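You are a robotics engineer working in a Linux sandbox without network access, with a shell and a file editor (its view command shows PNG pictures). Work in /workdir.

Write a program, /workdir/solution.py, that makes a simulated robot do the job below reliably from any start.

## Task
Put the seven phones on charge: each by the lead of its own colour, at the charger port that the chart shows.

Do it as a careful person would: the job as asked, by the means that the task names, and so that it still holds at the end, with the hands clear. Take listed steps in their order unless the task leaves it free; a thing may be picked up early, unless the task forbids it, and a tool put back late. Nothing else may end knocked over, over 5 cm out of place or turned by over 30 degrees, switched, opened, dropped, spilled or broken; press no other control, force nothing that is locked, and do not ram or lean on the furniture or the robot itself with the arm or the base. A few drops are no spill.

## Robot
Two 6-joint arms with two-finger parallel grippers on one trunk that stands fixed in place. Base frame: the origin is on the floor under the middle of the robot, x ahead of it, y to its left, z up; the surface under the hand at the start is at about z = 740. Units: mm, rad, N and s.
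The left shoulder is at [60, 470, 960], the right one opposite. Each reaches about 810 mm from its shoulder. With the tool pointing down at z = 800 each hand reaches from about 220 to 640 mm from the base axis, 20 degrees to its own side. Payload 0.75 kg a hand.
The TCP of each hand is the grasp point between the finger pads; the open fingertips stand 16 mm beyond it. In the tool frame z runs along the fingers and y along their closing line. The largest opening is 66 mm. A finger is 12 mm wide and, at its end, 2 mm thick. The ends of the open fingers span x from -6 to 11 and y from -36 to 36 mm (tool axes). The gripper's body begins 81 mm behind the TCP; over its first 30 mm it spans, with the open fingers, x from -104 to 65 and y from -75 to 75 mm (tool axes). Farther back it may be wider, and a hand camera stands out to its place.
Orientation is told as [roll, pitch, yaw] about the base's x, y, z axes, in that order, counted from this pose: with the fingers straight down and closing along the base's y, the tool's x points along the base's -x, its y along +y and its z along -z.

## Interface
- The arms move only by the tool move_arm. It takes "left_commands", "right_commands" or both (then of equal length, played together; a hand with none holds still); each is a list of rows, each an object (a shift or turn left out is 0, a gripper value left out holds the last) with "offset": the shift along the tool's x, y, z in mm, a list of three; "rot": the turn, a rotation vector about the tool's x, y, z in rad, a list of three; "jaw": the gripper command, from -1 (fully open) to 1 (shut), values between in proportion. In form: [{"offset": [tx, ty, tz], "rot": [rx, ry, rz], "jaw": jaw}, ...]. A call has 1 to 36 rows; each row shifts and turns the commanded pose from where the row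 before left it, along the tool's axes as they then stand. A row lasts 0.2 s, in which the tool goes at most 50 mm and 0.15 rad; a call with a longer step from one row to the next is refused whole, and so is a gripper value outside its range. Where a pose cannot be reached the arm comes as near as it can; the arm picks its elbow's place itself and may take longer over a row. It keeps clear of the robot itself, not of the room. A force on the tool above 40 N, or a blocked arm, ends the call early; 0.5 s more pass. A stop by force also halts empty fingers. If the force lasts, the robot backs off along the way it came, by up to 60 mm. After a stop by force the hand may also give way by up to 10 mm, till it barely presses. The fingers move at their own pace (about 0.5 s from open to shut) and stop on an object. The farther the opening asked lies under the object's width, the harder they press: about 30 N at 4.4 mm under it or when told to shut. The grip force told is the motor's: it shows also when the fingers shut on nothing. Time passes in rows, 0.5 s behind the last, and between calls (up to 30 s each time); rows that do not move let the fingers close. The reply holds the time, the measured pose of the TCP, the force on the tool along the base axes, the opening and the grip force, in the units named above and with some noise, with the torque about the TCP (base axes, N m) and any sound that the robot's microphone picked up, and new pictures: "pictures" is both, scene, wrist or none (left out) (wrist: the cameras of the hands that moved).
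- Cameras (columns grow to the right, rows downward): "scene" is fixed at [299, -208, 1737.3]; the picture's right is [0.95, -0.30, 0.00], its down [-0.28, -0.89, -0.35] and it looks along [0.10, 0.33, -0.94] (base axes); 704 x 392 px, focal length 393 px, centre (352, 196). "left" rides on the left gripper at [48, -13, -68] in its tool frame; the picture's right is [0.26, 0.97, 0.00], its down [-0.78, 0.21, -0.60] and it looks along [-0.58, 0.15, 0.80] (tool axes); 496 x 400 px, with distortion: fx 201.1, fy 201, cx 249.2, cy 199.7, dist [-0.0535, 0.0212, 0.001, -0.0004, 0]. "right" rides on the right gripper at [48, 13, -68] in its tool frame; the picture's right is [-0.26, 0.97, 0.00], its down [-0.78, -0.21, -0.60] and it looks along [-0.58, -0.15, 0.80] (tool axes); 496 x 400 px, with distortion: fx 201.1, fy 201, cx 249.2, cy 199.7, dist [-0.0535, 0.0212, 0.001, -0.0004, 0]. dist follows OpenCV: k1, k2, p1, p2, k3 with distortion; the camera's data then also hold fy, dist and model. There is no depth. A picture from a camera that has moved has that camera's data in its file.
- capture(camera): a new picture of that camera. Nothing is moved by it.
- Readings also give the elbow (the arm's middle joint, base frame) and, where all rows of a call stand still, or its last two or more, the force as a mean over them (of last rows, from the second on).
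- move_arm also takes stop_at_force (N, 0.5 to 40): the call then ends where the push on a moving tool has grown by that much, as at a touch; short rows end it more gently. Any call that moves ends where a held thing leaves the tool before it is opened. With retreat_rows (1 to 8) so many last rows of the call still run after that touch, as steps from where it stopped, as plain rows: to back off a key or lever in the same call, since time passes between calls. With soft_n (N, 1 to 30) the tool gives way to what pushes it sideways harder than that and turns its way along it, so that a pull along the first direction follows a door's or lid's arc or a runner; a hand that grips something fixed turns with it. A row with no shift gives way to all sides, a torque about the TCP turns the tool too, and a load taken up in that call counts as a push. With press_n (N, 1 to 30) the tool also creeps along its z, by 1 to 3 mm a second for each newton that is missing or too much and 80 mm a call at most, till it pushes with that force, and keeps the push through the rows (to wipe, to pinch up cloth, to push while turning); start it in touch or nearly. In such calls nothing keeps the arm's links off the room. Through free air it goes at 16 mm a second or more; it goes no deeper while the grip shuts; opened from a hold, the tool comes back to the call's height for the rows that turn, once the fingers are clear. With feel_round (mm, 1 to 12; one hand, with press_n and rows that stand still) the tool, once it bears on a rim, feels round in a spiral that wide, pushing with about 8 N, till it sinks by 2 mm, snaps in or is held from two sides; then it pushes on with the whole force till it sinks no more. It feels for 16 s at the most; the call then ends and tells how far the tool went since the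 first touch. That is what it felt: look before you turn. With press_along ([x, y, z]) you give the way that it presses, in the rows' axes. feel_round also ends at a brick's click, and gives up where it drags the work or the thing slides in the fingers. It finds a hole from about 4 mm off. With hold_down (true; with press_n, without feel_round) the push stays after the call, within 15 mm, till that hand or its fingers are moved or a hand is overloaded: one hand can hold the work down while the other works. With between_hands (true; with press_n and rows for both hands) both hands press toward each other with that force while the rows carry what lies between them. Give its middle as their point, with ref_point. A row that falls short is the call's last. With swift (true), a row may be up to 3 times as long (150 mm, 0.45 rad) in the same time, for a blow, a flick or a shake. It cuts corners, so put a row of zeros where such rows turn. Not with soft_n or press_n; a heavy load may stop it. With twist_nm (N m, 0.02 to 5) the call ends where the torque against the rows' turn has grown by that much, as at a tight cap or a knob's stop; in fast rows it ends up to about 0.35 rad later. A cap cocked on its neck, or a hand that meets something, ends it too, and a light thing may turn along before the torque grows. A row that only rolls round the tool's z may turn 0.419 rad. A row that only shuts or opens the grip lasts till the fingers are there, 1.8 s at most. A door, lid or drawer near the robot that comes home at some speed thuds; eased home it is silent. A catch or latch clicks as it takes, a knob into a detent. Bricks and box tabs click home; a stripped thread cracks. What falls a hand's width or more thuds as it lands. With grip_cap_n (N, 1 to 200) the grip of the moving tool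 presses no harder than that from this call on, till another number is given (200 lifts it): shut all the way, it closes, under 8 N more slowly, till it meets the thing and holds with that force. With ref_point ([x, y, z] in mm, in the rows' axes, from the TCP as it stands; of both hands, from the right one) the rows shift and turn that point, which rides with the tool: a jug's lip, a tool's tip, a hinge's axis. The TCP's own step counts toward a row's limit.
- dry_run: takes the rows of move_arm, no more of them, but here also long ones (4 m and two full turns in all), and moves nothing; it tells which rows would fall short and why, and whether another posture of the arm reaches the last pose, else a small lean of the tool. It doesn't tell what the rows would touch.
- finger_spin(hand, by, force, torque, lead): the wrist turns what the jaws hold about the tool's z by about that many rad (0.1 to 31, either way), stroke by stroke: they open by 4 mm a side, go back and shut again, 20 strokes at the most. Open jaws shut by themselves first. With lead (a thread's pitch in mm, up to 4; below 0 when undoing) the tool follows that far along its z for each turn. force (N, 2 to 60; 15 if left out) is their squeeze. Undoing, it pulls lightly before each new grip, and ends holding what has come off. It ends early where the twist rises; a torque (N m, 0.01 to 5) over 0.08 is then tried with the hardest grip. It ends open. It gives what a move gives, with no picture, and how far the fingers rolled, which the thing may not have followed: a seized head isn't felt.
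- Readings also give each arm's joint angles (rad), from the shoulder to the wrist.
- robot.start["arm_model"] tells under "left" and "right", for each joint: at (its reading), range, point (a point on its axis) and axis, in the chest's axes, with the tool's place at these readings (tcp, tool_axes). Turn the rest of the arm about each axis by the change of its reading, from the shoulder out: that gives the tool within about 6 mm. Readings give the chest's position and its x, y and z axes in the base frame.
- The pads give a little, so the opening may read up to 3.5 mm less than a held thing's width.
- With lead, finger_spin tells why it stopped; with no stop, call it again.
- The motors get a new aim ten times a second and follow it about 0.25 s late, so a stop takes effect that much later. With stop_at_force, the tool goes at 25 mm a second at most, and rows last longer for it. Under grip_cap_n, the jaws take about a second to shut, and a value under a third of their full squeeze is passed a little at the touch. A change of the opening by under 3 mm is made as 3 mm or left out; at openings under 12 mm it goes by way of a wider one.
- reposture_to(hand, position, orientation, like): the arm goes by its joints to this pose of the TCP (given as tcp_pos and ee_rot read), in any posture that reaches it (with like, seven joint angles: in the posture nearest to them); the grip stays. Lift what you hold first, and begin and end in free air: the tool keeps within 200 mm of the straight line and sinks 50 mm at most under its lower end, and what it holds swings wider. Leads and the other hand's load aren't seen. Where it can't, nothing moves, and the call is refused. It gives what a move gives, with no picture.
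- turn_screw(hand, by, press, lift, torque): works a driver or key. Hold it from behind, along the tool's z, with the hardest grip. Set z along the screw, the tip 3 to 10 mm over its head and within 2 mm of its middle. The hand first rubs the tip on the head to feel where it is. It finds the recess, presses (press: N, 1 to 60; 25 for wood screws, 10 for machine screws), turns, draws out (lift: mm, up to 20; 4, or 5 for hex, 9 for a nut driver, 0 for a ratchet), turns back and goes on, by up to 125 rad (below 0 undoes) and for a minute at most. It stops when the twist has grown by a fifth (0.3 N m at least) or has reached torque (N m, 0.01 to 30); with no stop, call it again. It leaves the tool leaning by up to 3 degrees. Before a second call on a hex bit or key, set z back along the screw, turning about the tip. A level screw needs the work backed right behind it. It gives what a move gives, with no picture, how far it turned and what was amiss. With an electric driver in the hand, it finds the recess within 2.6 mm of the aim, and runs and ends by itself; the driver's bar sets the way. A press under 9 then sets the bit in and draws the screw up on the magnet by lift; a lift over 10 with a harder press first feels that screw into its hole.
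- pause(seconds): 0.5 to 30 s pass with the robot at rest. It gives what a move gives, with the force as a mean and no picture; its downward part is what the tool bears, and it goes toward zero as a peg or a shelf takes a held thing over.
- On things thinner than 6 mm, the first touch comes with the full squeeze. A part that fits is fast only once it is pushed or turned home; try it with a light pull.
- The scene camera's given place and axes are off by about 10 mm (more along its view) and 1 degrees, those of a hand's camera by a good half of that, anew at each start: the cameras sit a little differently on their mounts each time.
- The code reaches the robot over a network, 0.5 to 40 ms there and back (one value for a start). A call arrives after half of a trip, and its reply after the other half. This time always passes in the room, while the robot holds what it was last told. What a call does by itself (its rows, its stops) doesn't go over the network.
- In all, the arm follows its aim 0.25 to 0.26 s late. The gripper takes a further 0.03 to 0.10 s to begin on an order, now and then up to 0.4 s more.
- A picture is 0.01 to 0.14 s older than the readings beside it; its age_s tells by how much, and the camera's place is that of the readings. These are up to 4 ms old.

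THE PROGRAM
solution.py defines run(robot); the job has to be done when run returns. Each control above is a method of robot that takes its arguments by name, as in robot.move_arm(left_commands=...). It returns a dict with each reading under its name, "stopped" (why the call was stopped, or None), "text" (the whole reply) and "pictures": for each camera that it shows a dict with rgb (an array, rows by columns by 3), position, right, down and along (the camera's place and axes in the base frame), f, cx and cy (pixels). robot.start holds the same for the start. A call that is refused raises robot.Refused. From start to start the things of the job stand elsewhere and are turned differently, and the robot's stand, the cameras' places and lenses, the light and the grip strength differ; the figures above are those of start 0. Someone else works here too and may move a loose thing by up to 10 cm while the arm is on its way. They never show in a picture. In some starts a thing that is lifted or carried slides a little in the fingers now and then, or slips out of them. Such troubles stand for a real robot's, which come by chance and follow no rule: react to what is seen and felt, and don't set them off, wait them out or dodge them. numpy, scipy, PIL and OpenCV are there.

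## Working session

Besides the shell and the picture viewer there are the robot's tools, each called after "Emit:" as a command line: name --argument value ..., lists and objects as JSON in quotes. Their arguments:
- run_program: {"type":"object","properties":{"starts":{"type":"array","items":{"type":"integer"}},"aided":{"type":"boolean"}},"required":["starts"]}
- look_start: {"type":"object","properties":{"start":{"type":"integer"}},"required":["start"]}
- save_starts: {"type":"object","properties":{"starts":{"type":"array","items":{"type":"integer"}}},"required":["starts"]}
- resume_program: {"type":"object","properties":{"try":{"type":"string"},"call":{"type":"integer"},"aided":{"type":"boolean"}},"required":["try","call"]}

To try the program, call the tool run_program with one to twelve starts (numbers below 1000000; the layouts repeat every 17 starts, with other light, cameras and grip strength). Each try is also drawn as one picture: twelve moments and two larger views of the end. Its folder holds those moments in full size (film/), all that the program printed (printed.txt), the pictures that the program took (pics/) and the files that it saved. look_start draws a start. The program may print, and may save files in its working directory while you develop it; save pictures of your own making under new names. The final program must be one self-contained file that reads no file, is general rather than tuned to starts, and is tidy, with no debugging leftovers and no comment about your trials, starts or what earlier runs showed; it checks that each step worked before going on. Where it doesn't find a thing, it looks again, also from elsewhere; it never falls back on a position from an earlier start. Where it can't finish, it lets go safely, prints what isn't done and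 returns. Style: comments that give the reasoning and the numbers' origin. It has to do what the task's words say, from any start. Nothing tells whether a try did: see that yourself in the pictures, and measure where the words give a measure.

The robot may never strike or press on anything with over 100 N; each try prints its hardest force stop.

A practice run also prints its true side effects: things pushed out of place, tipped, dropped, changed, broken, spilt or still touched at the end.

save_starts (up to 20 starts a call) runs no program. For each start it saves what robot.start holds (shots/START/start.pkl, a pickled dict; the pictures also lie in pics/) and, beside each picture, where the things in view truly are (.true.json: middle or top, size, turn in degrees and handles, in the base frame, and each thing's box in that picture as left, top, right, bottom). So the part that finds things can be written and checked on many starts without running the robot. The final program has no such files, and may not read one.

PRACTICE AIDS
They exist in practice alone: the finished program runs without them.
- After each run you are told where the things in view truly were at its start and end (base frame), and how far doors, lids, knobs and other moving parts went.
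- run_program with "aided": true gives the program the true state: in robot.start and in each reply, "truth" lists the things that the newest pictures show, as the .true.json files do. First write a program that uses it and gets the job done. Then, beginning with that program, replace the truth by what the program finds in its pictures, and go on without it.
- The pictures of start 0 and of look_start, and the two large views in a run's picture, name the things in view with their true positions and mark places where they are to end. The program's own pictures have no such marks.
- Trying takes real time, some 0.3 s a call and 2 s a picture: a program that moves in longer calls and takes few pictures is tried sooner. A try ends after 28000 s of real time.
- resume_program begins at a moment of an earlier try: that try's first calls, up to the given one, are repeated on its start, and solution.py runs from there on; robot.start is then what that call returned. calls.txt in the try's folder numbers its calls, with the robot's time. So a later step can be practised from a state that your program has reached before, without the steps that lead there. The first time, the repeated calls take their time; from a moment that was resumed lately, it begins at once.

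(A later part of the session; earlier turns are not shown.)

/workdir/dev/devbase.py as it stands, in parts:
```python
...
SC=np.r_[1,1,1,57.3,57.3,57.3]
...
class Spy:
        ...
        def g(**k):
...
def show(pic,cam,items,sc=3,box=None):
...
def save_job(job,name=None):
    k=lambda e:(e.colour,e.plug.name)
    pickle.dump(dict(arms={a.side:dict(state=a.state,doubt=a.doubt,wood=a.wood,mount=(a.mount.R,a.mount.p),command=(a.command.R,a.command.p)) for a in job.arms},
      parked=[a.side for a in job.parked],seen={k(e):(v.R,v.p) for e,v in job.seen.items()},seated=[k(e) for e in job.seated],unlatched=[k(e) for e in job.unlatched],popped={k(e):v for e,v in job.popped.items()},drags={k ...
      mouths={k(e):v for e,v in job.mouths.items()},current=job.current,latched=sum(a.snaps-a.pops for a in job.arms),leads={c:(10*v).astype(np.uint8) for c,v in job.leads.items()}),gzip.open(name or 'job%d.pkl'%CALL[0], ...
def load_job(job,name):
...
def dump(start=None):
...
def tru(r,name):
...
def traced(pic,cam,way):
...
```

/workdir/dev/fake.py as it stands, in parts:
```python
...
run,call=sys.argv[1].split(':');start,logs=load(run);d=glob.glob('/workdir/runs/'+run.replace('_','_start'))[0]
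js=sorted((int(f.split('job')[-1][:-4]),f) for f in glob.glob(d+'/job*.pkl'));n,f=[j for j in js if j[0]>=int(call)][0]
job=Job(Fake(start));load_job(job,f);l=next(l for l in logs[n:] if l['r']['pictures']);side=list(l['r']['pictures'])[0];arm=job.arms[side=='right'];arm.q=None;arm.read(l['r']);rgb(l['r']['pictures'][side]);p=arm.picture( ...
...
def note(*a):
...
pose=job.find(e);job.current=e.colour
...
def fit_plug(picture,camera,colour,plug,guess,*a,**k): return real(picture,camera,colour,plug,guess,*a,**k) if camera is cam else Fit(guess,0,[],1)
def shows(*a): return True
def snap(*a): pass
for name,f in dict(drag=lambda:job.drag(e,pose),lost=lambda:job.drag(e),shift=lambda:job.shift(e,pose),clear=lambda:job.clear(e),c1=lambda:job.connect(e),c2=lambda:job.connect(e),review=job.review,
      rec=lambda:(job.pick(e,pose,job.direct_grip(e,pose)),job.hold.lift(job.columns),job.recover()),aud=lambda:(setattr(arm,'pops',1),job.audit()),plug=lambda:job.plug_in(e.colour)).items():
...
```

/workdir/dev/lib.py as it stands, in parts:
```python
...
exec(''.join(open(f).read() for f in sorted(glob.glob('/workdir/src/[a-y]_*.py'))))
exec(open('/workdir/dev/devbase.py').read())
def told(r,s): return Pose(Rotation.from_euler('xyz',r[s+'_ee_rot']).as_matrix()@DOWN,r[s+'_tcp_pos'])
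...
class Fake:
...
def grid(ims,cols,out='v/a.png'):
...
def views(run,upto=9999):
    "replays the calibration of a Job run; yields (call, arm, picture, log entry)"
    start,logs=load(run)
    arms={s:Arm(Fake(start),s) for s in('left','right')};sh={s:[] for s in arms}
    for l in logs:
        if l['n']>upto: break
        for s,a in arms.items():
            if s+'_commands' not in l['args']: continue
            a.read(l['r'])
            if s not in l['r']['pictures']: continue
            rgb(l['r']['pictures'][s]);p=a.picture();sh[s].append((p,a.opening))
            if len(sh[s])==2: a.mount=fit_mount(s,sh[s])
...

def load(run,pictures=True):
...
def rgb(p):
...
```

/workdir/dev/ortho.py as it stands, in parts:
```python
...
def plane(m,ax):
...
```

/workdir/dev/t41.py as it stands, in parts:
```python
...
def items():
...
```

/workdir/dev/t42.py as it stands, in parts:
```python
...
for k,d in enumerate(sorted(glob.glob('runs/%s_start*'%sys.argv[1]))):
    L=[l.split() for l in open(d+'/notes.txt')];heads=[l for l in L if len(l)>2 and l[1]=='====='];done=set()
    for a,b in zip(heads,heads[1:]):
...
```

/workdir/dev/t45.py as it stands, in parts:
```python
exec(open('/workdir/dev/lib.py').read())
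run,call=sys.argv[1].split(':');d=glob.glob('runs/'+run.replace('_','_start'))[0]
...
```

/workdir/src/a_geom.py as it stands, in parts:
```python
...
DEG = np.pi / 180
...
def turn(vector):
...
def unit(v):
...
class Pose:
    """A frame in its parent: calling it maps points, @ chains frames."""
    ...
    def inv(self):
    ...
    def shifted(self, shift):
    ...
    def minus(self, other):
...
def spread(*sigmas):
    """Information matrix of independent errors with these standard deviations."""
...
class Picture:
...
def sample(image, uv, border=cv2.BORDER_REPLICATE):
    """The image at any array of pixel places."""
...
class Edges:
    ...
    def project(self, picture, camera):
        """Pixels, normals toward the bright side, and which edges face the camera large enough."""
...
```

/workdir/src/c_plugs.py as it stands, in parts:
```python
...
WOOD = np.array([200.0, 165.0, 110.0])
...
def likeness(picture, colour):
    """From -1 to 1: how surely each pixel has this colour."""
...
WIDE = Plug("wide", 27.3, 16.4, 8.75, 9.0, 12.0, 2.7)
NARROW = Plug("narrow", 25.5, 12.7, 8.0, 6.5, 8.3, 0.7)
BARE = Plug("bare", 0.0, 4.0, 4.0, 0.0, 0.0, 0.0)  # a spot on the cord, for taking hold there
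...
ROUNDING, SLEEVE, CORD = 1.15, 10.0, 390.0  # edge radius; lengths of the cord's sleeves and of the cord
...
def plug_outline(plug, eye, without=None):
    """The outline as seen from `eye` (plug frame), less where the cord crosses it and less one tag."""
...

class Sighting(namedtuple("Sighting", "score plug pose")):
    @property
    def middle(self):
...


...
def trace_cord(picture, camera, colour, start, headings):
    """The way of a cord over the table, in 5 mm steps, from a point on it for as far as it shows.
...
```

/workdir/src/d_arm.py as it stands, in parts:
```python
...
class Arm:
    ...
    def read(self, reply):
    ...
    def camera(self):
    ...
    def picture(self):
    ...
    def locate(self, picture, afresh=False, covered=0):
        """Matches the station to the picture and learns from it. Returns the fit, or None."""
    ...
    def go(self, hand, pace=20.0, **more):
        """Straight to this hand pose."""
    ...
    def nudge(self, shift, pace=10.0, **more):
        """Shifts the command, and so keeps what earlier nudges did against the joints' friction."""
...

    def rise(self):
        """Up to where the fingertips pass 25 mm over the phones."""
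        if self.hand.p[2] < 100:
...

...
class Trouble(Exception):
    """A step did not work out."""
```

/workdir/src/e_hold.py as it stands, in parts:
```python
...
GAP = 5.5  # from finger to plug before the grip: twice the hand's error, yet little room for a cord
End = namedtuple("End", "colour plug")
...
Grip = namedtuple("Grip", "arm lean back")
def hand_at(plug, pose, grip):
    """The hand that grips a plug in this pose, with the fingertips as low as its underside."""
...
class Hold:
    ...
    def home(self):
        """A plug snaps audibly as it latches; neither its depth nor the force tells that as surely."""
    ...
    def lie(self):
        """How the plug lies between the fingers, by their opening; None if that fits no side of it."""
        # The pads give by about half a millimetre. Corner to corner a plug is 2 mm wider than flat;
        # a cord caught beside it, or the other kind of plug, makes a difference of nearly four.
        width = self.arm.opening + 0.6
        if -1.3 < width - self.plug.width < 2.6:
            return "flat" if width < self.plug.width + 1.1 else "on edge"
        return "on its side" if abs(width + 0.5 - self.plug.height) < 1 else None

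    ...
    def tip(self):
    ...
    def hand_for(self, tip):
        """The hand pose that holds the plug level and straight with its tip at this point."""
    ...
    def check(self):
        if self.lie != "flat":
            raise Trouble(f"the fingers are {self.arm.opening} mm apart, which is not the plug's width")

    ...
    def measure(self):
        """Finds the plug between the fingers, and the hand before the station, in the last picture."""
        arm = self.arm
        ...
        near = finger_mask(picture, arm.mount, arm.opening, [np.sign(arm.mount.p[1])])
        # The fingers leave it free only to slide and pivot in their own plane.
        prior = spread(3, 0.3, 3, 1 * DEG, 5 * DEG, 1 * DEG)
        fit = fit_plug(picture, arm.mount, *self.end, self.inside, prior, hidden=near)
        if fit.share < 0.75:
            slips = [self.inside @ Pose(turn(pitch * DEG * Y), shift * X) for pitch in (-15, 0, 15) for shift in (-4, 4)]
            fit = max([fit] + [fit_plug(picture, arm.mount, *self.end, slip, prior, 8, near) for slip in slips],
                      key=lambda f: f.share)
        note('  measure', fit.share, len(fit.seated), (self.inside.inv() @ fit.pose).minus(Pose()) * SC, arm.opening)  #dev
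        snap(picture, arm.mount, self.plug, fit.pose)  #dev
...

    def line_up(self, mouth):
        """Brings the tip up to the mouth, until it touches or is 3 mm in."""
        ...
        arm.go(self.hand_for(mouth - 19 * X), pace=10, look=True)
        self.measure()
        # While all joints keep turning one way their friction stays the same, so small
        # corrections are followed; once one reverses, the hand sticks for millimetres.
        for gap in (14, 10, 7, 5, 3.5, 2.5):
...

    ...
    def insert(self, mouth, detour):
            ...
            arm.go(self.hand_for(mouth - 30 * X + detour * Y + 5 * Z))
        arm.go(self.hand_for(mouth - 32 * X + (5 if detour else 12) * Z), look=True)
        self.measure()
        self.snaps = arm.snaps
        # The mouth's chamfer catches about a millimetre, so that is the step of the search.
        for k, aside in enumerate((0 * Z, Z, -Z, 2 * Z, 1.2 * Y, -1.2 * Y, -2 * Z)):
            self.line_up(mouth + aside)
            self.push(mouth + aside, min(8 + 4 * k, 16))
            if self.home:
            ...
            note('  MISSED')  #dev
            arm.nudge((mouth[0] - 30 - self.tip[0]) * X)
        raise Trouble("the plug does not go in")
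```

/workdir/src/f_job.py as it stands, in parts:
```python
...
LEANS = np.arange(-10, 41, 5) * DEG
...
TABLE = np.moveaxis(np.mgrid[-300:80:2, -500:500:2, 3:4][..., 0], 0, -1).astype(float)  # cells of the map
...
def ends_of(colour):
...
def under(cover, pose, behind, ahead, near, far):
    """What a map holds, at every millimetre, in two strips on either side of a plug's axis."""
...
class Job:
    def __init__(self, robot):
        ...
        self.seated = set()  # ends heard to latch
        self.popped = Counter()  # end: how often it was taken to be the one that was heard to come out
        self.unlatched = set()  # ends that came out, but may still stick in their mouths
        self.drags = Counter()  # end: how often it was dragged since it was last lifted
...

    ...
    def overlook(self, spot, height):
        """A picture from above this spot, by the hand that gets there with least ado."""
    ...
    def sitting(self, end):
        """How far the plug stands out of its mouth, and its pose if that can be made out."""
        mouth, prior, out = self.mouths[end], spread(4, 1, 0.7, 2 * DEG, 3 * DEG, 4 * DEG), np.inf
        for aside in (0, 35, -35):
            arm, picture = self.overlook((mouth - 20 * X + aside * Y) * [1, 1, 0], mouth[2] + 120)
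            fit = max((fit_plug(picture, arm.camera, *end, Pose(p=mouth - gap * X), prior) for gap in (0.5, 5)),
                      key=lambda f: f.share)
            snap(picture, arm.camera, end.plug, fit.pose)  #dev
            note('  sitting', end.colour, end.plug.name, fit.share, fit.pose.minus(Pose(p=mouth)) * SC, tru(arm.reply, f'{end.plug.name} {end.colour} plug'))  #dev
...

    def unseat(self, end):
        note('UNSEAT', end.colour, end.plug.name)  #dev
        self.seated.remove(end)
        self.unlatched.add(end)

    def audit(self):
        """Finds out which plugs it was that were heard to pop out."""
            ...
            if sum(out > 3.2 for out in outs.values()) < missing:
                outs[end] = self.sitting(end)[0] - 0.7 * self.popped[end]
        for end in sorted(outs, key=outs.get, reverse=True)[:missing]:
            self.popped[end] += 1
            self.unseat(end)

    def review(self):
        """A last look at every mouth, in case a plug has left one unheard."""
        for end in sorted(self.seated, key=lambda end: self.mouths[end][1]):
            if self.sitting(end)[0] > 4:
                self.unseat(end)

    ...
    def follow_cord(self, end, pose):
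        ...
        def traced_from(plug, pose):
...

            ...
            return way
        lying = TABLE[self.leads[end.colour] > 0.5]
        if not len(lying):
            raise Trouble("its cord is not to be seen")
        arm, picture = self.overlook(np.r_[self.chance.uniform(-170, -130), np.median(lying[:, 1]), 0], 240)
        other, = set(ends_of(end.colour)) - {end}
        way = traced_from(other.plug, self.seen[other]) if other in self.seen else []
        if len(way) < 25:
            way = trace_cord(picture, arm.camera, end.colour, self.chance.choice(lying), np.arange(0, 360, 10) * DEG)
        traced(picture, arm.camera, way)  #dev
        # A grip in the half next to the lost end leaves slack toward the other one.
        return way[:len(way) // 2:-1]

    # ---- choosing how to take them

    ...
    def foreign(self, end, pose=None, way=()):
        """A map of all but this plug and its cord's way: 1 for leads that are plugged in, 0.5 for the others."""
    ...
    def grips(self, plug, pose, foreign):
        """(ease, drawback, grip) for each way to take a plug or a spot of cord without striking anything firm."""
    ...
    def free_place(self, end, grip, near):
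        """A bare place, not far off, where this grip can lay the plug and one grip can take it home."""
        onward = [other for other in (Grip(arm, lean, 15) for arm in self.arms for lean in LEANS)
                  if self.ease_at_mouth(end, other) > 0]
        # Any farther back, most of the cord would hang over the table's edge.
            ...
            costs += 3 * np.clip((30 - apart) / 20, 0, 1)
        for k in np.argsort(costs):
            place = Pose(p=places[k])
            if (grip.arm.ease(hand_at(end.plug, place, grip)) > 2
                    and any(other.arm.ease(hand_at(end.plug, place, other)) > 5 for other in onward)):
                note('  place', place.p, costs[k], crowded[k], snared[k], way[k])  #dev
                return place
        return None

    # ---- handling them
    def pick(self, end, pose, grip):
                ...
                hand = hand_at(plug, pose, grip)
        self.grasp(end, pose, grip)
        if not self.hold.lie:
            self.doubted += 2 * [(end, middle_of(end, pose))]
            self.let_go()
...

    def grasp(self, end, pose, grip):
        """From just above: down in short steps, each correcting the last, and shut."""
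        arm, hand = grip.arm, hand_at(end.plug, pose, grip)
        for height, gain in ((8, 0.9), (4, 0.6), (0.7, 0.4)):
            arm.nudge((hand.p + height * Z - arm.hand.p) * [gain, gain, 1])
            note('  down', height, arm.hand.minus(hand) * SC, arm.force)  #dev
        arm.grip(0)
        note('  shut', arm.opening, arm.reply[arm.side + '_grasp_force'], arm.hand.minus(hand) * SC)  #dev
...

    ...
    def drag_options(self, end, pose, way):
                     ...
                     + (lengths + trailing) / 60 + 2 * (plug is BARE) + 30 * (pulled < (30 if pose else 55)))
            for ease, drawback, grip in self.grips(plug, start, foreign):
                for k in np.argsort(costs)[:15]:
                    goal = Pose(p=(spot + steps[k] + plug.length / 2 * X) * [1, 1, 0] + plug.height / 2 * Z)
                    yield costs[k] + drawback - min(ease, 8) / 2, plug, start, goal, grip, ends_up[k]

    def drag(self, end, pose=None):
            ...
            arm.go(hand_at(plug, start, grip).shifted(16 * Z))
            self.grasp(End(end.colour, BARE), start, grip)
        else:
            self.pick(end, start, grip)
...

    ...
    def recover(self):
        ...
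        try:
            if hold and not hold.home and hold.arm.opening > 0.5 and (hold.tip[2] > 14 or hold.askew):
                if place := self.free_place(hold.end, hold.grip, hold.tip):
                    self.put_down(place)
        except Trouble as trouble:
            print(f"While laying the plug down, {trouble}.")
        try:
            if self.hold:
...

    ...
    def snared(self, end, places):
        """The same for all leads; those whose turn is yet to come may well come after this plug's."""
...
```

```bash
cd /workdir && cat > dev/t46.py <<'E'
# seating check on the recorded review pictures
exec(open('/workdir/dev/lib.py').read())
import re
out=[]
for run in sys.argv[1:]:
    start,logs=load(run);d=glob.glob('runs/'+run.replace('_','_start'))[0]
    js=sorted((int(f.split('job')[-1][:-4]),f) for f in glob.glob(d+'/job*.pkl'))
    for l in open(d+'/notes.txt'):
        m=re.match(r'#(\d+)\s+sitting (\w+) (\w+)',l)
        if not m: continue
        n=int(m[1]);job=Job(Fake(start));load_job(job,[f for k,f in js if k<=n][-1]);r=logs[n-1]['r'];side=list(r['pictures'])[0];arm=job.arms[side=='right'];arm.q=None;arm.read(r)
        rgb(r['pictures'][side]);p=arm.picture();arm.doubt[16:,16:]=np.diag(arm.LOCAL**2);arm.doubt[:16,16:]=0;arm.doubt[16:,:16]=0;arm.state[16:]=0;arm.locate(p)
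        e=End(m[2],WIDE if m[3]=='wide' else NARROW)
        out.append(dict(run=run,n=n,c=m[2],k=m[3],cam=(arm.camera.R,arm.camera.p),mouth=job.mouths[e],data={k:v for k,v in r['pictures'][side].items() if k!='rgb'},wood=arm.wood,fingers=np.packbits(p.fingers),truth=tru(r,'%s %s plug'%(m[3],m[2]))))
pickle.dump(out,open('dev/sit.pkl','wb'));print(len(out))
E
time python3 dev/t46.py 024_{1,2,3,4,5,6,8,12,13,14,15,16}
cat > dev/t47.py <<'E'
exec(open('/workdir/dev/lib.py').read())
D=pickle.load(open('dev/sit.pkl','rb'));ims=[]
for d in D:
    rgb(d['data']);p=Picture(d['data']);p.fingers=np.unpackbits(d['fingers'])[:p.value.size].reshape(p.value.shape);p.balanced=(p.rgb*WOOD/d['wood']).astype(np.float32);del d['data']['rgb']
    cam=Pose(*d['cam']);end=End(d['c'],WIDE if d['k']=='wide' else NARROW);mouth=d['mouth']
    prior=spread(2,1,0.7,2*DEG,3*DEG,4*DEG)
    G=[Pose(turn(np.array([0,-droop,yaw])*DEG),mouth-gap*X) for gap,droop,yaw in ((.5,0,0),(5,0,0),(5,20,0),(2,0,14),(2,0,-14))]
    F=[fit_plug(p,cam,*end,g,prior) for g in G]
    k=int(np.argmax([f.share-.04*(i>0) for i,f in enumerate(F)]));f=F[k];v=f.pose.minus(Pose(p=mouth))*SC
    slant=np.arccos(unit(cam.p-mouth)[2])/DEG
    if k or v[0]<-1.8 or f.share<.7 or abs(v[3:]).max()>6:
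        print(d['run'],d['n'],d['c'],d['k'],'sl%d'%slant,k,np.array([f.share for f in F]),v.round(1),d['truth'],shows(p,cam,*end,f.pose))
        im=show(p,cam,[(end.plug,f.pose)],3,70);cv2.putText(im,'%s %d'%(d['run'][4:],d['n']),(3,14),0,.5,(255,255,255),1);ims.append(im)
grid(ims,9)
E
python3 dev/t47.py
```

```text
159
024_1 736 blue wide sl26 0 [0.62 0.34 0.44 0.44 0.23] [-0.8  0.1 -0.   1.1  1.6  0.3] ([500.0, 90.0, 760.0], -90.0, 90) True
024_1 739 red wide sl6 2 [0.79 0.51 0.95 0.89 0.77] [ -1.4  -0.1  -0.1  -0.1 -20.6  -4. ] ([500.0, 183.0, 760.0], -94.0, 90) True
024_2 655 purple wide sl27 4 [0.77 0.46 0.24 0.74 0.82] [-0.3 -0.2  0.7  0.   1.2 -1. ] ([500.0, -48.0, 760.0], -90.0, 91) True
024_2 657 blue narrow sl56 1 [0.93 0.99 0.18 0.21 0.99] [-3.   0.2  0.9  0.2 -0.  -3.5] ([550.0, 7.0, 795.0], -94.0, 93) True
024_2 661 blue wide sl17 0 [0.67 0.32 0.54 0.41 0.32] [-0.2 -0.4 -0.1 -0.1  0.2 -0.7] ([500.0, 90.0, 760.0], -90.0, 90) True
024_2 663 green narrow sl22 4 [0.81 0.6  0.29 0.21 0.91] [-0.5 -0.2  0.2 -4.2  0.7 -1.7] ([550.0, 174.0, 795.0], -91.0, 91) True
024_2 665 white wide sl8 3 [0.86 0.74 0.8  0.98 0.78] [-0.6 -0.1  0.2 -0.1 -2.3  0.2] ([500.0, 228.0, 760.0], -90.0, 90) True
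024_3 638 purple wide sl47 1 [0.89 0.94 0.23 0.72 0.78] [-1.1 -0.3  0.7  0.8  0.9 -0.8] None True
024_3 640 orange wide sl27 3 [0.85 0.88 0.37 0.9  0.87] [-0.6 -0.1  0.2  1.3  0.8  1.7] None True
024_3 647 red wide sl7 2 [0.9  0.57 0.96 0.91 0.89] [ -1.9   0.    0.1   0.3 -18.4  -0.9] ([500.0, 232.0, 760.0], -91.0, 91) True
024_4 355 purple narrow sl48 3 [0.15 0.18 0.18 0.22 0.21] [-5.   0.1 -0.4  1.5  0.3 10.5] None False
024_4 356 purple narrow sl58 0 [0.32 0.18 0.13 0.22 0.27] [ 1.1 -0.4  0.3  0.5  0.2  1.4] None False
024_4 357 purple narrow sl52 1 [0.17 0.26 0.1  0.07 0.03] [-5.  -0.   0.  -0.   0.5 -1.4] None False
024_4 914 purple narrow sl47 0 [0.15 0.15 0.16 0.15 0.13] [-2.  -0.1 -0.3 -0.3  0.9 -0.5] None False
024_4 915 purple narrow sl59 4 [0.16 0.19 0.16 0.18 0.24] [ -3.2   0.2  -0.2  -0.7   0.4 -12.7] None False
024_4 916 purple narrow sl52 0 [0.19 0.22 0.04 0.   0.07] [-0.4 -0.1  0.2 -0.2  1.1 -0. ] None False
024_4 1034 blue wide sl16 4 [0.85 0.55 0.29 0.88 0.9 ] [-0.2 -0.4  0.1 -4.2 -0.2 -0.5] ([500.0, 140.0, 760.0], -90.0, 91) False
024_4 1035 blue wide sl13 0 [0.65 0.38 0.61 0.37 0.23] [-0.3  0.   0.6 -1.8  0.   1.1] ([500.0, 140.0, 760.0], -90.0, 91) True
024_4 1037 yellow wide sl7 4 [0.85 0.83 0.79 0.91 0.94] [-0.9 -0.4 -0.3  0.  -0.5  0.2] ([500.0, 186.0, 760.0], -89.0, 90) True
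024_4 1038 green narrow sl24 1 [0.5  0.9  0.14 0.82 0.12] [-2.3 -0.6  0.5  1.7  2.7 14.1] ([549.0, 221.0, 795.0], -75.0, 93) True
024_4 1039 green narrow sl27 0 [0.94 0.96 0.24 0.94 0.25] [-2.1 -0.6  0.1 -0.7 -0.8 13.4] ([549.0, 221.0, 795.0], -75.0, 93) True
024_4 1040 red wide sl7 2 [0.69 0.5  0.76 0.59 0.73] [ -2.1  -0.    0.3   0.5 -18.2  -2.6] ([500.0, 233.0, 760.0], -93.0, 90) True
024_5 825 red wide sl7 2 [0.81 0.5  0.99 0.7  0.69] [ -0.7  -0.4  -0.1   0.3 -21.1  -1.5] ([500.0, 182.0, 760.0], -91.0, 91) True
024_5 826 white narrow sl23 0 [0.25 0.11 0.12 0.18 0.25] [-0.6  0.3 -0.1  0.   0.7 -0.7] ([497.0, 245.0, 778.0], -73.0, 111) False
024_5 827 white narrow sl16 1 [0.24 0.33 0.18 0.32 0.16] [-5.5  0.2 -0.2 -0.1  0.7  0.7] ([497.0, 245.0, 778.0], -73.0, 111) True
024_5 828 white narrow sl29 0 [0.28 0.2  0.14 0.15 0.24] [-0.6  0.3  0.1  0.  -1.6  0.7] ([497.0, 245.0, 778.0], -73.0, 111) False
024_6 704 purple narrow sl48 0 [0.99 1.   0.66 1.   0.24] [-1.4 -0.4  0.2  0.9  0.   7. ] None True
024_6 707 blue narrow sl58 1 [0.94 0.99 0.3  0.59 0.99] [-2.7  0.3  0.9  0.2  0.9 -1.6] ([550.0, 6.0, 795.0], -92.0, 92) True
024_6 709 green wide sl29 4 [0.84 0.5  0.41 0.74 0.9 ] [-0.6 -0.5  0.8 -2.1  0.9 -1.6] ([500.0, 44.0, 760.0], -91.0, 90) True
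024_8 699 blue wide sl19 0 [0.68 0.46 0.46 0.22 0.26] [-0.  -0.4 -0.2  1.6 -0.6  0.4] ([500.0, 90.0, 760.0], -89.0, 90) True
024_8 703 white wide sl8 3 [0.8  0.67 0.44 0.84 0.82] [-0.6  0.2  0.6 -0.1 -4.1  1.4] ([500.0, 228.0, 760.0], -89.0, 91) True
024_12 787 orange narrow sl36 0 [0.82 0.5  0.22 0.3  0.16] [-0.7  0.   0.2  0.4  7.2 -0.6] None True
024_12 788 purple narrow sl60 1 [0.85 0.9  0.28 0.37 0.72] [-3.3  0.1  1.  -0.3  1.9 -1.2] None True
024_12 789 purple wide sl44 1 [0.88 0.94 0.3  0.35 0.8 ] [-0.9  0.   0.7  0.7  0.  -1.1] None True
024_12 793 green wide sl17 0 [0.68 0.5  0.72 0.69 0.62] [-0.2 -0.2 -0.1  1.3  0.1 -0.2] ([500.0, 94.0, 760.0], -90.0, 90) True
024_12 795 blue wide sl18 0 [0.62 0.5  0.34 0.59 0.17] [-0.1 -0.3 -0.2  0.9 -0.3 -0.6] ([500.0, 140.0, 760.0], -89.0, 89) True
024_12 797 green narrow sl26 4 [0.88 0.49 0.17 0.69 1.  ] [-0.8 -0.1  0.3 -3.7  2.  -1. ] ([550.0, 224.0, 795.0], -91.0, 93) True
024_12 798 red wide sl8 2 [0.89 0.51 0.93 0.9  0.8 ] [ -1.7  -0.3  -0.1   0.8 -21.1   0.4] ([501.0, 232.0, 760.0], -90.0, 90) True
024_12 799 white wide sl8 3 [0.87 0.61 0.8  1.   1.  ] [-0.6  0.1  0.1 -0.   0.7 -0.3] ([500.0, 278.0, 760.0], -91.0, 90) True
024_12 800 white narrow sl10 4 [0.82 0.74 0.59 0.82 0.89] [-0.4  0.1 -0.2 -0.1 -0.2 -0.8] ([550.0, 308.0, 795.0], -90.0, 93) True
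024_13 839 orange wide sl43 4 [0.72 0.75 0.48 0.73 0.79] [-0.5 -0.4  0.2  1.1 -0.   2.3] None True
024_13 840 blue narrow sl57 1 [0.93 0.99 0.38 0.38 0.91] [-3.   0.1  0.8 -1.1  2.6 -1.2] ([550.0, 6.0, 795.0], -92.0, 92) True
024_13 844 blue wide sl18 0 [0.68 0.37 0.44 0.49 0.3 ] [-0.1 -0.1  0.  -0.6 -0.6 -0.2] ([500.0, 90.0, 760.0], -90.0, 90) True
024_13 847 red wide sl8 2 [0.8  0.54 0.95 0.7  0.76] [ -2.   -0.1   0.1  -0.  -19.4  -2.7] ([500.0, 183.0, 760.0], -93.0, 91) True
024_14 658 red wide sl8 2 [0.61 0.44 0.71 0.6  0.3 ] [ -5.4  -0.5  -0.    1.2 -19.2  -0.8] ([500.0, 182.0, 760.0], -90.0, 90) True
024_15 386 green wide sl36 0 [0.21 0.24 0.2  0.16 0.2 ] [-0.7  0.1 -0.   0.  -0.2 -0.1] ([474.0, 36.0, 745.0], 78.0, 86) False
024_15 387 green wide sl30 0 [0.27 0.26 0.23 0.12 0.1 ] [-0.7 -0.3  0.1  0.3 -0.7 -0.6] ([474.0, 36.0, 745.0], 78.0, 86) False
024_15 388 green wide sl43 0 [0.28 0.27 0.23 0.15 0.23] [-1.   0.2  0.   0.3  0.1  0.3] ([474.0, 36.0, 745.0], 78.0, 86) False
024_16 669 purple wide sl27 0 [0.66 0.54 0.27 0.6  0.6 ] [-0.9 -0.1 -0.2  0.4  3.4 -0.3] None True
024_16 670 orange wide sl36 3 [0.9  0.88 0.12 0.96 0.55] [-0.6 -0.2  0.   1.2 -1.2  4.4] None True
024_16 671 blue narrow sl60 0 [0.93 0.82 0.46 0.93 0.94] [-2.1  0.2  0.2  0.4 -0.2 -0.2] ([550.0, 6.0, 794.0], -91.0, 95) True
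024_16 674 blue wide sl27 0 [0.68 0.33 0.34 0.64 0.23] [-0.6 -0.   0.5 -0.8  1.7  0.6] ([500.0, 90.0, 760.0], -90.0, 90) True
024_16 677 green narrow sl38 1 [0.72 0.76 0.21 0.64 0.44] [-1.9  0.2  1.   0.3  3.4  1.3] ([550.0, 174.0, 795.0], -89.0, 92) True
024_16 679 white wide sl7 4 [0.94 0.78 0.72 0.98 1.  ] [-1.  -0.1 -0.  -0.1  3.3 -0.8] ([500.0, 228.0, 760.0], -91.0, 91) True
024_16 680 white narrow sl24 4 [0.86 0.58 0.18 0.84 1.  ] [-0.5 -0.3  0.1 -4.   0.8 -0.4] ([550.0, 258.0, 795.0], -90.0, 90) True
024_16 681 red narrow sl10 2 [0.36 0.57 0.94 0.6  0.29] [ -5.2   0.2  -0.5   0.6 -22.1   0.4] ([547.0, 342.0, 790.0], -90.0, 111) True
024_16 682 red narrow sl19 2 [0.49 0.29 0.56 0.15 0.43] [ -5.4   0.6  -0.9  -0.5 -27.3   1.6] ([547.0, 342.0, 790.0], -90.0, 111) True
024_16 683 red narrow sl19 2 [0.43 0.51 0.81 0.38 0.16] [ -5.   -0.3  -0.8   2.3 -23.4   0.5] ([547.0, 342.0, 790.0], -90.0, 111) True
real	0m29.519s
user	0m29.173s
sys	0m0.347s
```

View /workdir/v/a.png

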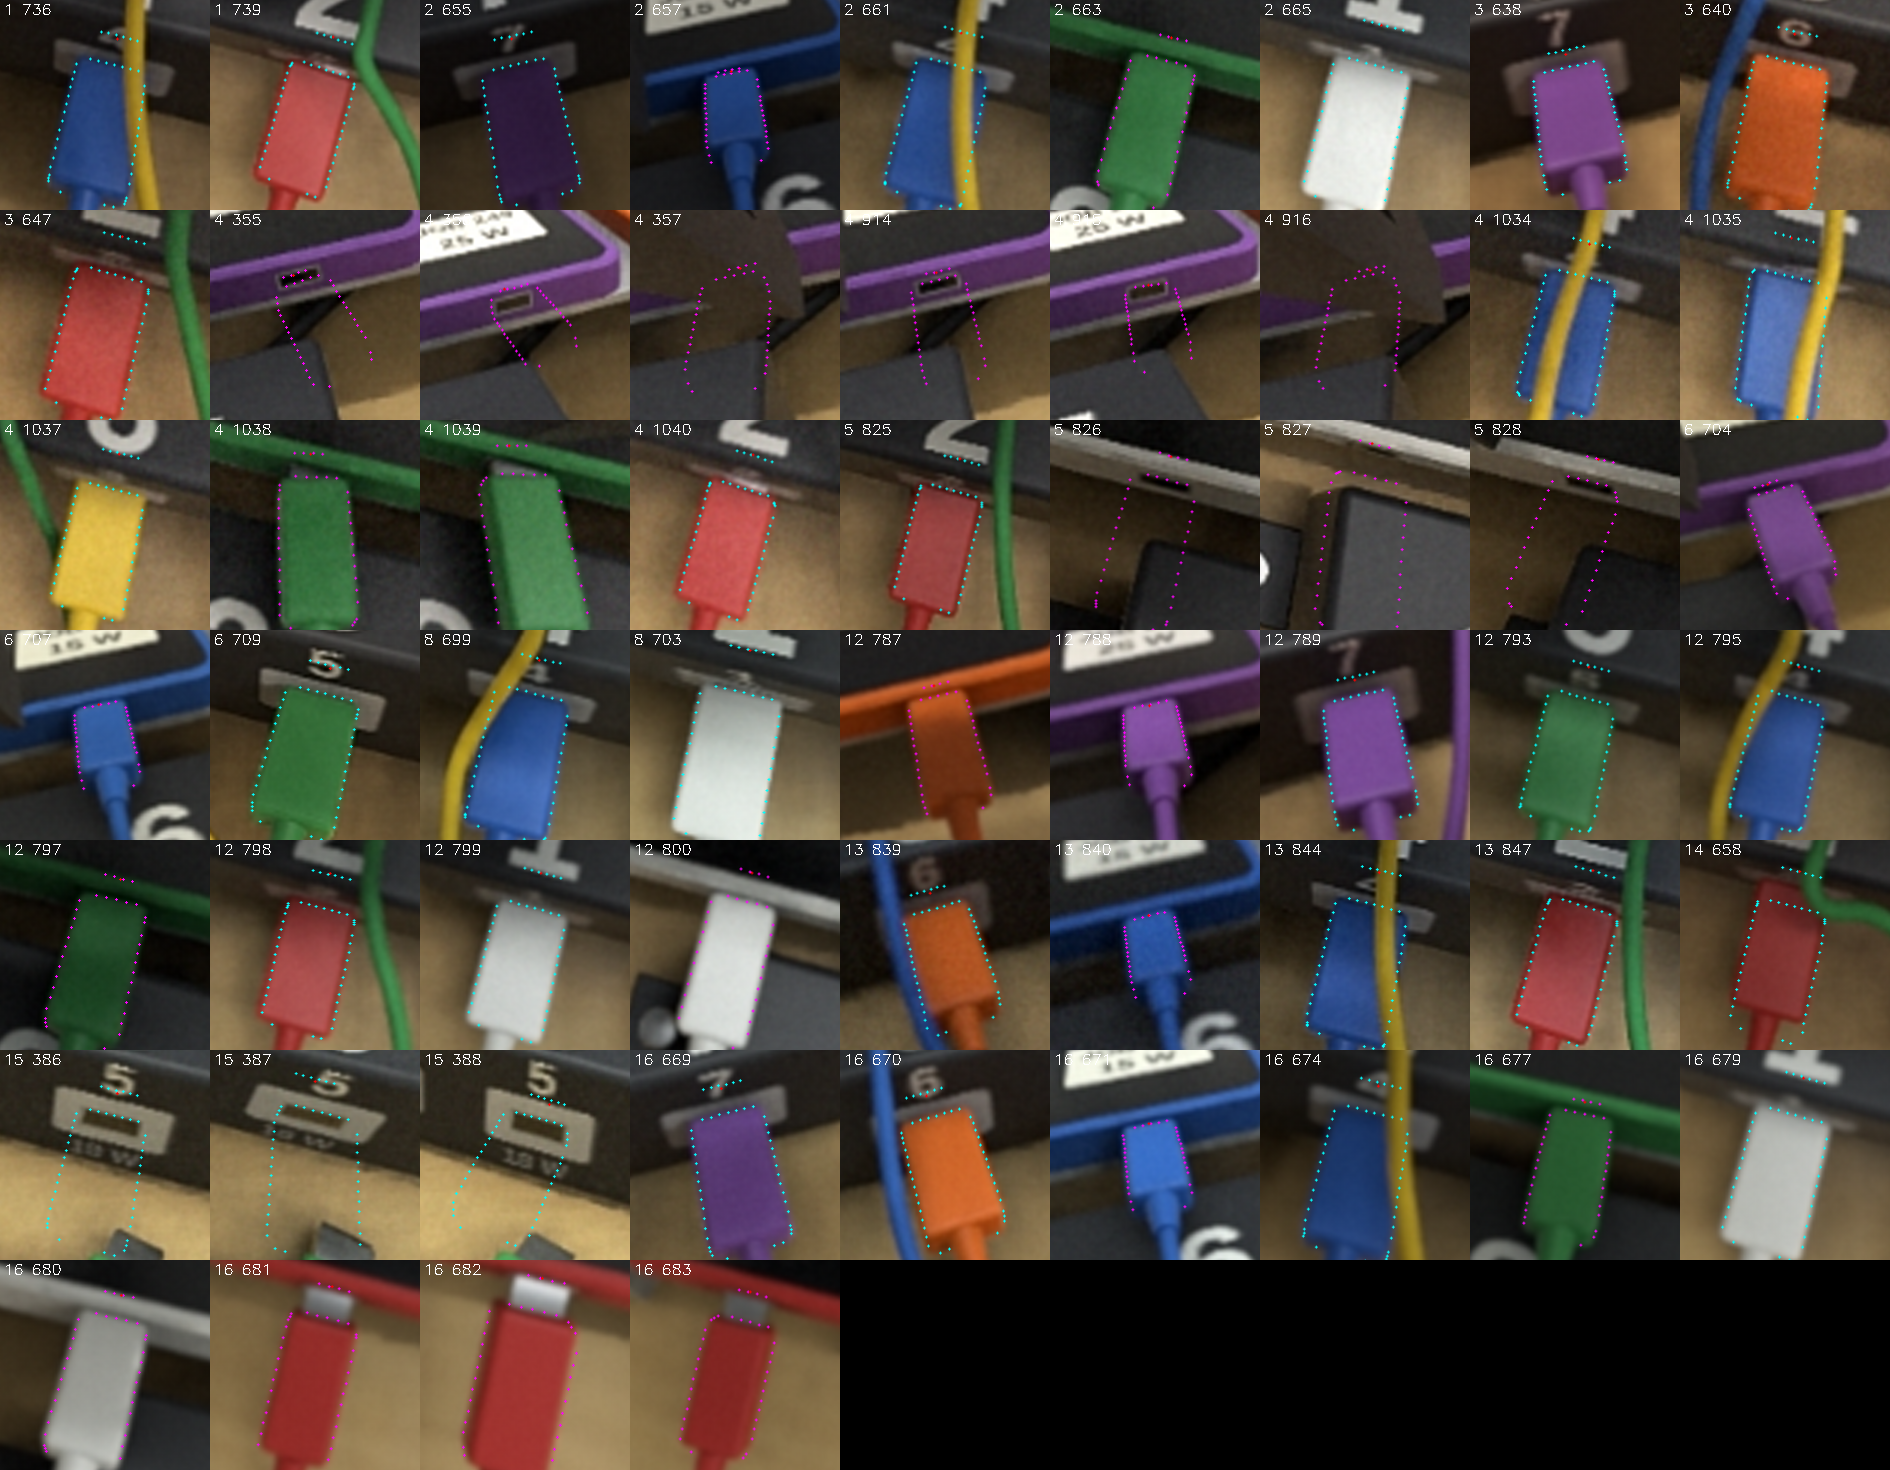

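```bash
cd /workdir && python3 - <<'E'
import re
def sub(f,a,b):
    s=open(f).read();assert s.count(a)==1,(f,a,s.count(a));open(f,'w').write(s.replace(a,b))
H='src/e_hold.py';J='src/f_job.py'
sub(H,'''        # The pads give by about half a millimetre. Corner to corner a plug is 2 mm wider than flat;
        # a cord caught beside it, or the other kind of plug, makes a difference of nearly four.
        width = self.arm.opening + 0.6
        if -1.3 < width - self.plug.width < 2.6:
            return "flat" if width < self.plug.width + 1.1 else "on edge"
''','''        # The pads give by about half a millimetre. Corner to corner a plug is 1.5 mm wider than flat;
        # a cord caught beside it adds more than two, and the other kind of plug differs by four.
        width = self.arm.opening + 0.6
        if -1.3 < width - self.plug.width < 2:
            return "flat" if width < self.plug.width + 0.7 else "on edge"
''')
sub(H,'''        if self.lie != "flat":
''','''        if self.lie not in ("flat", "on edge"):
''')
sub(H,'''        # The fingers leave it free only to slide and pivot in their own plane.
        prior = spread(3, 0.3, 3, 1 * DEG, 5 * DEG, 1 * DEG)
        fit = fit_plug(picture, arm.mount, *self.end, self.inside, prior, hidden=near)
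        if fit.share < 0.75:
            slips = [self.inside @ Pose(turn(pitch * DEG * Y), shift * X) for pitch in (-15, 0, 15) for shift in (-4, 4)]
            fit = max([fit] + [fit_plug(picture, arm.mount, *self.end, slip, prior, 8, near) for slip in slips],
                      key=lambda f: f.share)
''','''        # The fingers leave it free only to slide and pivot in their own plane, unless a twisted cord
        # had rolled it and they have caught it corner to corner, which is 25 degrees off flat.
        rolls, play = ((-25, 0, 25), 7) if self.askew else ((0,), 1)
        prior = spread(3, 0.3, 3, play * DEG, 5 * DEG, play * DEG)
        fit = fit_plug(picture, arm.mount, *self.end, self.inside, prior, hidden=near)
        if fit.share < (0.95 if self.askew else 0.75):
            slips = [self.inside @ Pose(turn(np.array([roll, pitch, 0]) * DEG), (shift - self.grip.back) * X)
                     @ Pose(p=self.grip.back * X) for roll in rolls for pitch in (-15, 0, 15) for shift in (-4, 4)]
            fit = max([fit] + [fit_plug(picture, arm.mount, *self.end, slip, prior, 8, near) for slip in slips],
                      key=lambda f: f.share - overspill(picture, arm.mount, *self.end, f.pose))
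''')
sub(H,'''        arm.go(self.hand_for(mouth - 32 * X + (5 if detour else 12) * Z), look=True)
        self.measure()
        self.snaps = arm.snaps
''','''        # From any higher, a narrow plug would show against its phone's rim, which has the same colour.
        above = 0 if self.plug is NARROW else 5 if detour else 12
        arm.go(self.hand_for(mouth - 33 * X + above * Z), look=True)
        self.snaps = arm.snaps
''')
sub(H,'''            self.line_up(mouth + aside)
''','''            self.measure()
            self.line_up(mouth + aside)
''')
sub(H,'''            arm.nudge((mouth[0] - 30 - self.tip[0]) * X)
''','''            arm.nudge((mouth[0] - 33 - self.tip[0]) * X, look=True)
''')
sub('src/c_plugs.py','''class Sighting(''','''def overspill(picture, camera, colour, plug, pose):
    """Along what part of the outline the colour goes on outside it, as when one face passes for the body."""
    eye = pose.inv() @ camera
    uv, inward, _ = plug_outline(plug, eye.p).project(picture, eye)
    return (sample(likeness(picture, colour), uv - 3 * inward) > 0).mean()


class Sighting(''')
sub(J,'''        mouth, prior, out = self.mouths[end], spread(4, 1, 0.7, 2 * DEG, 3 * DEG, 4 * DEG), np.inf
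''','''        mouth, prior, out = self.mouths[end], spread(3, 1, 0.7, 2 * DEG, 3 * DEG, 4 * DEG), np.inf
        # Home, just out, or hanging by its tip; from above a droop hardly shows, so that has to fit much better.
        guesses = [Pose(p=mouth - 0.5 * X), Pose(p=mouth - 5 * X), Pose(turn(-20 * DEG * Y), mouth - 5 * X)]
''')
sub(J,'''            fit = max((fit_plug(picture, arm.camera, *end, Pose(p=mouth - gap * X), prior) for gap in (0.5, 5)),
                      key=lambda f: f.share)
''','''            fits = [fit_plug(picture, arm.camera, *end, guess, prior) for guess in guesses]
            fit = fits[np.argmax([one.share - handicap for one, handicap in zip(fits, (0, 0.07, 0.25))])]
''')
sub(J,'''        self.seated.remove(end)
        self.unlatched.add(end)
''','''        self.seated.remove(end)
        self.unlatched.add(end)
        self.redone[end] += 1
''')
sub(J,'''            self.popped[end] += 1
''','')
sub(J,'0.7 * self.popped[end]','0.7 * self.redone[end]')
sub(J,'''        self.popped = Counter()  # end: how often it was taken to be the one that was heard to come out
''','''        self.redone = Counter()  # end: how often it was judged to have left its latch
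''')
sub(J,'''        """A last look at every mouth, in case a plug has left one unheard."""''','''        """A last look at every mouth: a plug that is levered out by its cord makes no sound."""''')
sub(J,'''            if self.sitting(end)[0] > 4:
''','''            out, pose = self.sitting(end)
            # The play in a socket is good for 7 degrees; a plug that is turned farther gets one fresh start.
            if out > 3.9 or pose and abs(pose.heading) > 11 * DEG and not self.redone[end]:
''')
sub(J,'''        lying = TABLE[self.leads[end.colour] > 0.5]
        if not len(lying):
            raise Trouble("its cord is not to be seen")
        arm, picture = self.overlook(np.r_[self.chance.uniform(-170, -130), np.median(lying[:, 1]), 0], 240)
        other, = set(ends_of(end.colour)) - {end}
        way = traced_from(other.plug, self.seen[other]) if other in self.seen else []
        if len(way) < 25:
            way = trace_cord(picture, arm.camera, end.colour, self.chance.choice(lying), np.arange(0, 360, 10) * DEG)
        traced(picture, arm.camera, way)  #dev
''','''        lying = TABLE[self.leads[end.colour] > 0.5]
        if not len(lying):
            raise Trouble("its cord is not to be seen")
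        arm, picture = self.overlook(np.r_[self.chance.uniform(-170, -130), np.median(lying[:, 1]), 0], 240)
        other, = set(ends_of(end.colour)) - {end}
        way = traced_from(other.plug, self.seen[other]) if other in self.seen else []
        if len(way) < 25:
            way = max((trace_cord(picture, arm.camera, end.colour, start, np.arange(0, 360, 10) * DEG)
                       for start in self.chance.choice(lying, 5)), key=len)
        traced(picture, arm.camera, way)  #dev
        if len(way) < 12:
            raise Trouble("its cord cannot be followed")
''')
sub(J,'''        for k in np.argsort(costs):
            place = Pose(p=places[k])
            if (grip.arm.ease(hand_at(end.plug, place, grip)) > 2
                    and any(other.arm.ease(hand_at(end.plug, place, other)) > 5 for other in onward)):
                note('  place', place.p, costs[k], crowded[k], snared[k], way[k])  #dev
                return place
        return None
''','''        least, best = np.inf, None
        for cost, place in sorted(zip(costs, places), key=lambda option: option[0]):
            if cost < least and grip.arm.ease(hand_at(end.plug, Pose(p=place), grip)) > 2:
                # Once it is let go, the cord's spring may swing the plug by as much as 45 degrees.
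                for heading in (-45, 45, -20, 20, 0):
                    swung = Pose(turn(heading * DEG * Z), place)
                    if cost < least and not any(g.arm.ease(hand_at(end.plug, swung, g)) > 3 for g in onward):
                        cost += 2 if end.colour == self.current else 0.3
                if cost < least:
                    least, best = cost, Pose(p=place)
        note('  place', best and best.p, least, costs.min())  #dev
        return best
''')
sub(J,'''        """A bare place, not far off, where this grip can lay the plug and one grip can take it home."""
        onward = [other for other in (Grip(arm, lean, 15) for arm in self.arms for lean in LEANS)
''','''        """A bare place, not far off, where this grip can lay the plug and one grip can take it home."""
        onward = [other for other in (Grip(arm, lean, 15) for lean in LEANS[::-1] for arm in self.arms)
''')
sub(J,'''        self.grasp(end, pose, grip)
        if not self.hold.lie:
''','''        # A finger that lands on a neighbour may yet fit in closer to the plug.
        left, right = under(self.foreign(end, pose), pose, -grip.back - 7, 7 - grip.back,
                            plug.width / 2 + 3, plug.width / 2 + GAP + 4).reshape(2, -1).sum(1)
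        for aside in (0, 3, 4.5):
            beside = hand.shifted(np.copysign(aside, right - left) * hand.R[:, 1])
            if aside:
                note('  SIDESTEP', aside, left, right)  #dev
                arm.go(beside.shifted(18 * Z))
            if arm.descend(beside):
                break
        self.shut(end, pose, grip)
        if not self.hold.lie:
''')
sub(J,'''    def grasp(self, end, pose, grip):
        """From just above: down in short steps, each correcting the last, and shut."""
        arm, hand = grip.arm, hand_at(end.plug, pose, grip)
        for height, gain in ((8, 0.9), (4, 0.6), (0.7, 0.4)):
            arm.nudge((hand.p + height * Z - arm.hand.p) * [gain, gain, 1])
            note('  down', height, arm.hand.minus(hand) * SC, arm.force)  #dev
''','''    def shut(self, end, pose, grip):
        arm, hand = grip.arm, hand_at(end.plug, pose, grip)
''')
sub(J,'''            self.grasp(End(end.colour, BARE), start, grip)
''','''            arm.descend(hand_at(plug, start, grip))
            self.shut(End(end.colour, BARE), start, grip)
''')
sub('src/d_arm.py','''    def rise(self):
''','''    def descend(self, hand):
        """From just above this pose: down in short steps, each correcting the last. Returns whether it got there."""
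        for height, gain in ((11, 0.8), (7.5, 0.6), (4, 0.5), (0.7, 0.4)):
            self.nudge((hand.p + height * Z - self.hand.p) * [gain, gain, 1])
            note('  down', height, self.hand.minus(hand) * SC, self.force)  #dev
        return self.hand.p[2] < hand.p[2] + 3.5  # a cord's thickness would be 4

    def rise(self):
''')
sub(J,'''            for ease, drawback, grip in self.grips(plug, start, foreign):
                for k in np.argsort(costs)[:15]:
''','''            for other in self.seated.intersection(ends_of(end.colour)):
                # Neither draw the cord taut to the plugged end, nor pinch that end's strand as well.
                costs += 30 * (np.linalg.norm(spot + steps - self.mouths[other], axis=1) + trailing > CORD)
                strands = under(self.leads[end.colour], start, -10, 10, 0.5, 7).mean() / 0.33
                costs += 15 * (plug is BARE) * max(strands - 1.2, 0)
            for ease, drawback, grip in self.grips(plug, start, foreign):
                for k in np.argsort(costs)[:15]:
''')
sub(J,'''            if hold and not hold.home and hold.arm.opening > 0.5 and (hold.tip[2] > 14 or hold.askew):
''','''            if hold and hold.plug is not BARE and not hold.home and hold.arm.opening > 0.5 and (hold.tip[2] > 14 or hold.askew):
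''')
sub(J,'''        except Trouble as trouble:
            note('TROUBLE', trouble)  #dev
''','''        except Exception as trouble:  # whatever it was, the hand must not be left as it is
            note('TROUBLE', trouble if isinstance(trouble, Trouble) else 'BUG ' + __import__('traceback').format_exc())  #dev
''')
s=open('dev/devbase.py').read().replace('job.popped','job.redone');open('dev/devbase.py','w').write(s)
E
grep -n "popped" src/*.py; sed -i 's/job.drag(e,pose),lost/job.drag(e,pose),lost/' dev/fake.py; python3 dev/fake.py 021_7:245 green narrow 2>&1 | cut -c1-170 | head -70
```

```text
--- drag
  drag 0.26 bare [-112.19   -6.5     2.  ] -42.57 [-140.47   21.78    2.  ] [-68.11 -18.07   3.58] left 0.00 0
  shut 12.10 0.00 [-0.06 -0.06  0.71 -0.01  0.05 -0.05]
1.5 s 5
--- lost
  drag 20.90 bare [-73.43 -35.11   2.  ] 2.00 [-95.43  46.99   2.  ] [-54.65  -9.9    2.  ] left 0.00 0
  shut 12.10 0.00 [-0.02 -0.02  0.71 -0.03  0.04 -0.07]
2.5 s 5
--- shift
  place [-50.  10.   4.] 0.53 0.53
  place [-50.  10.   4.] 0.53 0.53
  shift left 30.00 18
  shut 12.10 0.00 [-0.07 -0.09  0.68 -0.04  0.03 -0.05]
  lay flat 78.00 0.00
0.2 s 5
--- clear
0.1 s 5
--- c1
  hemmed 122 0
  drag 0.27 bare [-112.17   -7.11    2.  ] -44.63 [-140.46   21.17    2.  ] [-67.91 -18.34   3.62] left 0.00 0
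  shut 12.10 0.00 [-0.05 -0.1   0.71 -0.05  0.06 -0.09]
1.6 s 5
--- c2
  hemmed 122 0
  drag 0.32 bare [-112.17   -7.11    2.  ] -44.63 [-140.46   21.17    2.  ] [-67.91 -18.34   3.62] left 0.00 0
  shut 12.10 0.00 [-0.04  0.    0.69 -0.03  0.02 -0.09]
1.7 s 5
--- review
0.6 s 5
--- rec
  grip (14 26.30 left 30.00 18)
  shut 12.10 0.00 [-0.04 -0.16  0.64 -0.06  0.08 -0.07]
  place [-50.   0.   4.] 0.47 0.47
  lay flat 78.00 0.00
0.2 s 5
--- aud
UNSEAT red wide
0.6 s 4
--- plug
===== room yellow narrow
===== green narrow 10.41
  grip (14 26.45 left 30.00 18)
  shut 12.10 0.00 [-0.1  -0.11  0.63 -0.04  0.08 -0.05]
  measure 1 0 [0. 0. 0. 0. 0. 0.] 12.10
  locate None
  measure 1 0 [0. 0. 0. 0. 0. 0.] 12.10
  locate None
  relaxed [5.35 0.18 0.07] [-11.3   8.4   0.7] True
0.4 s 5
```

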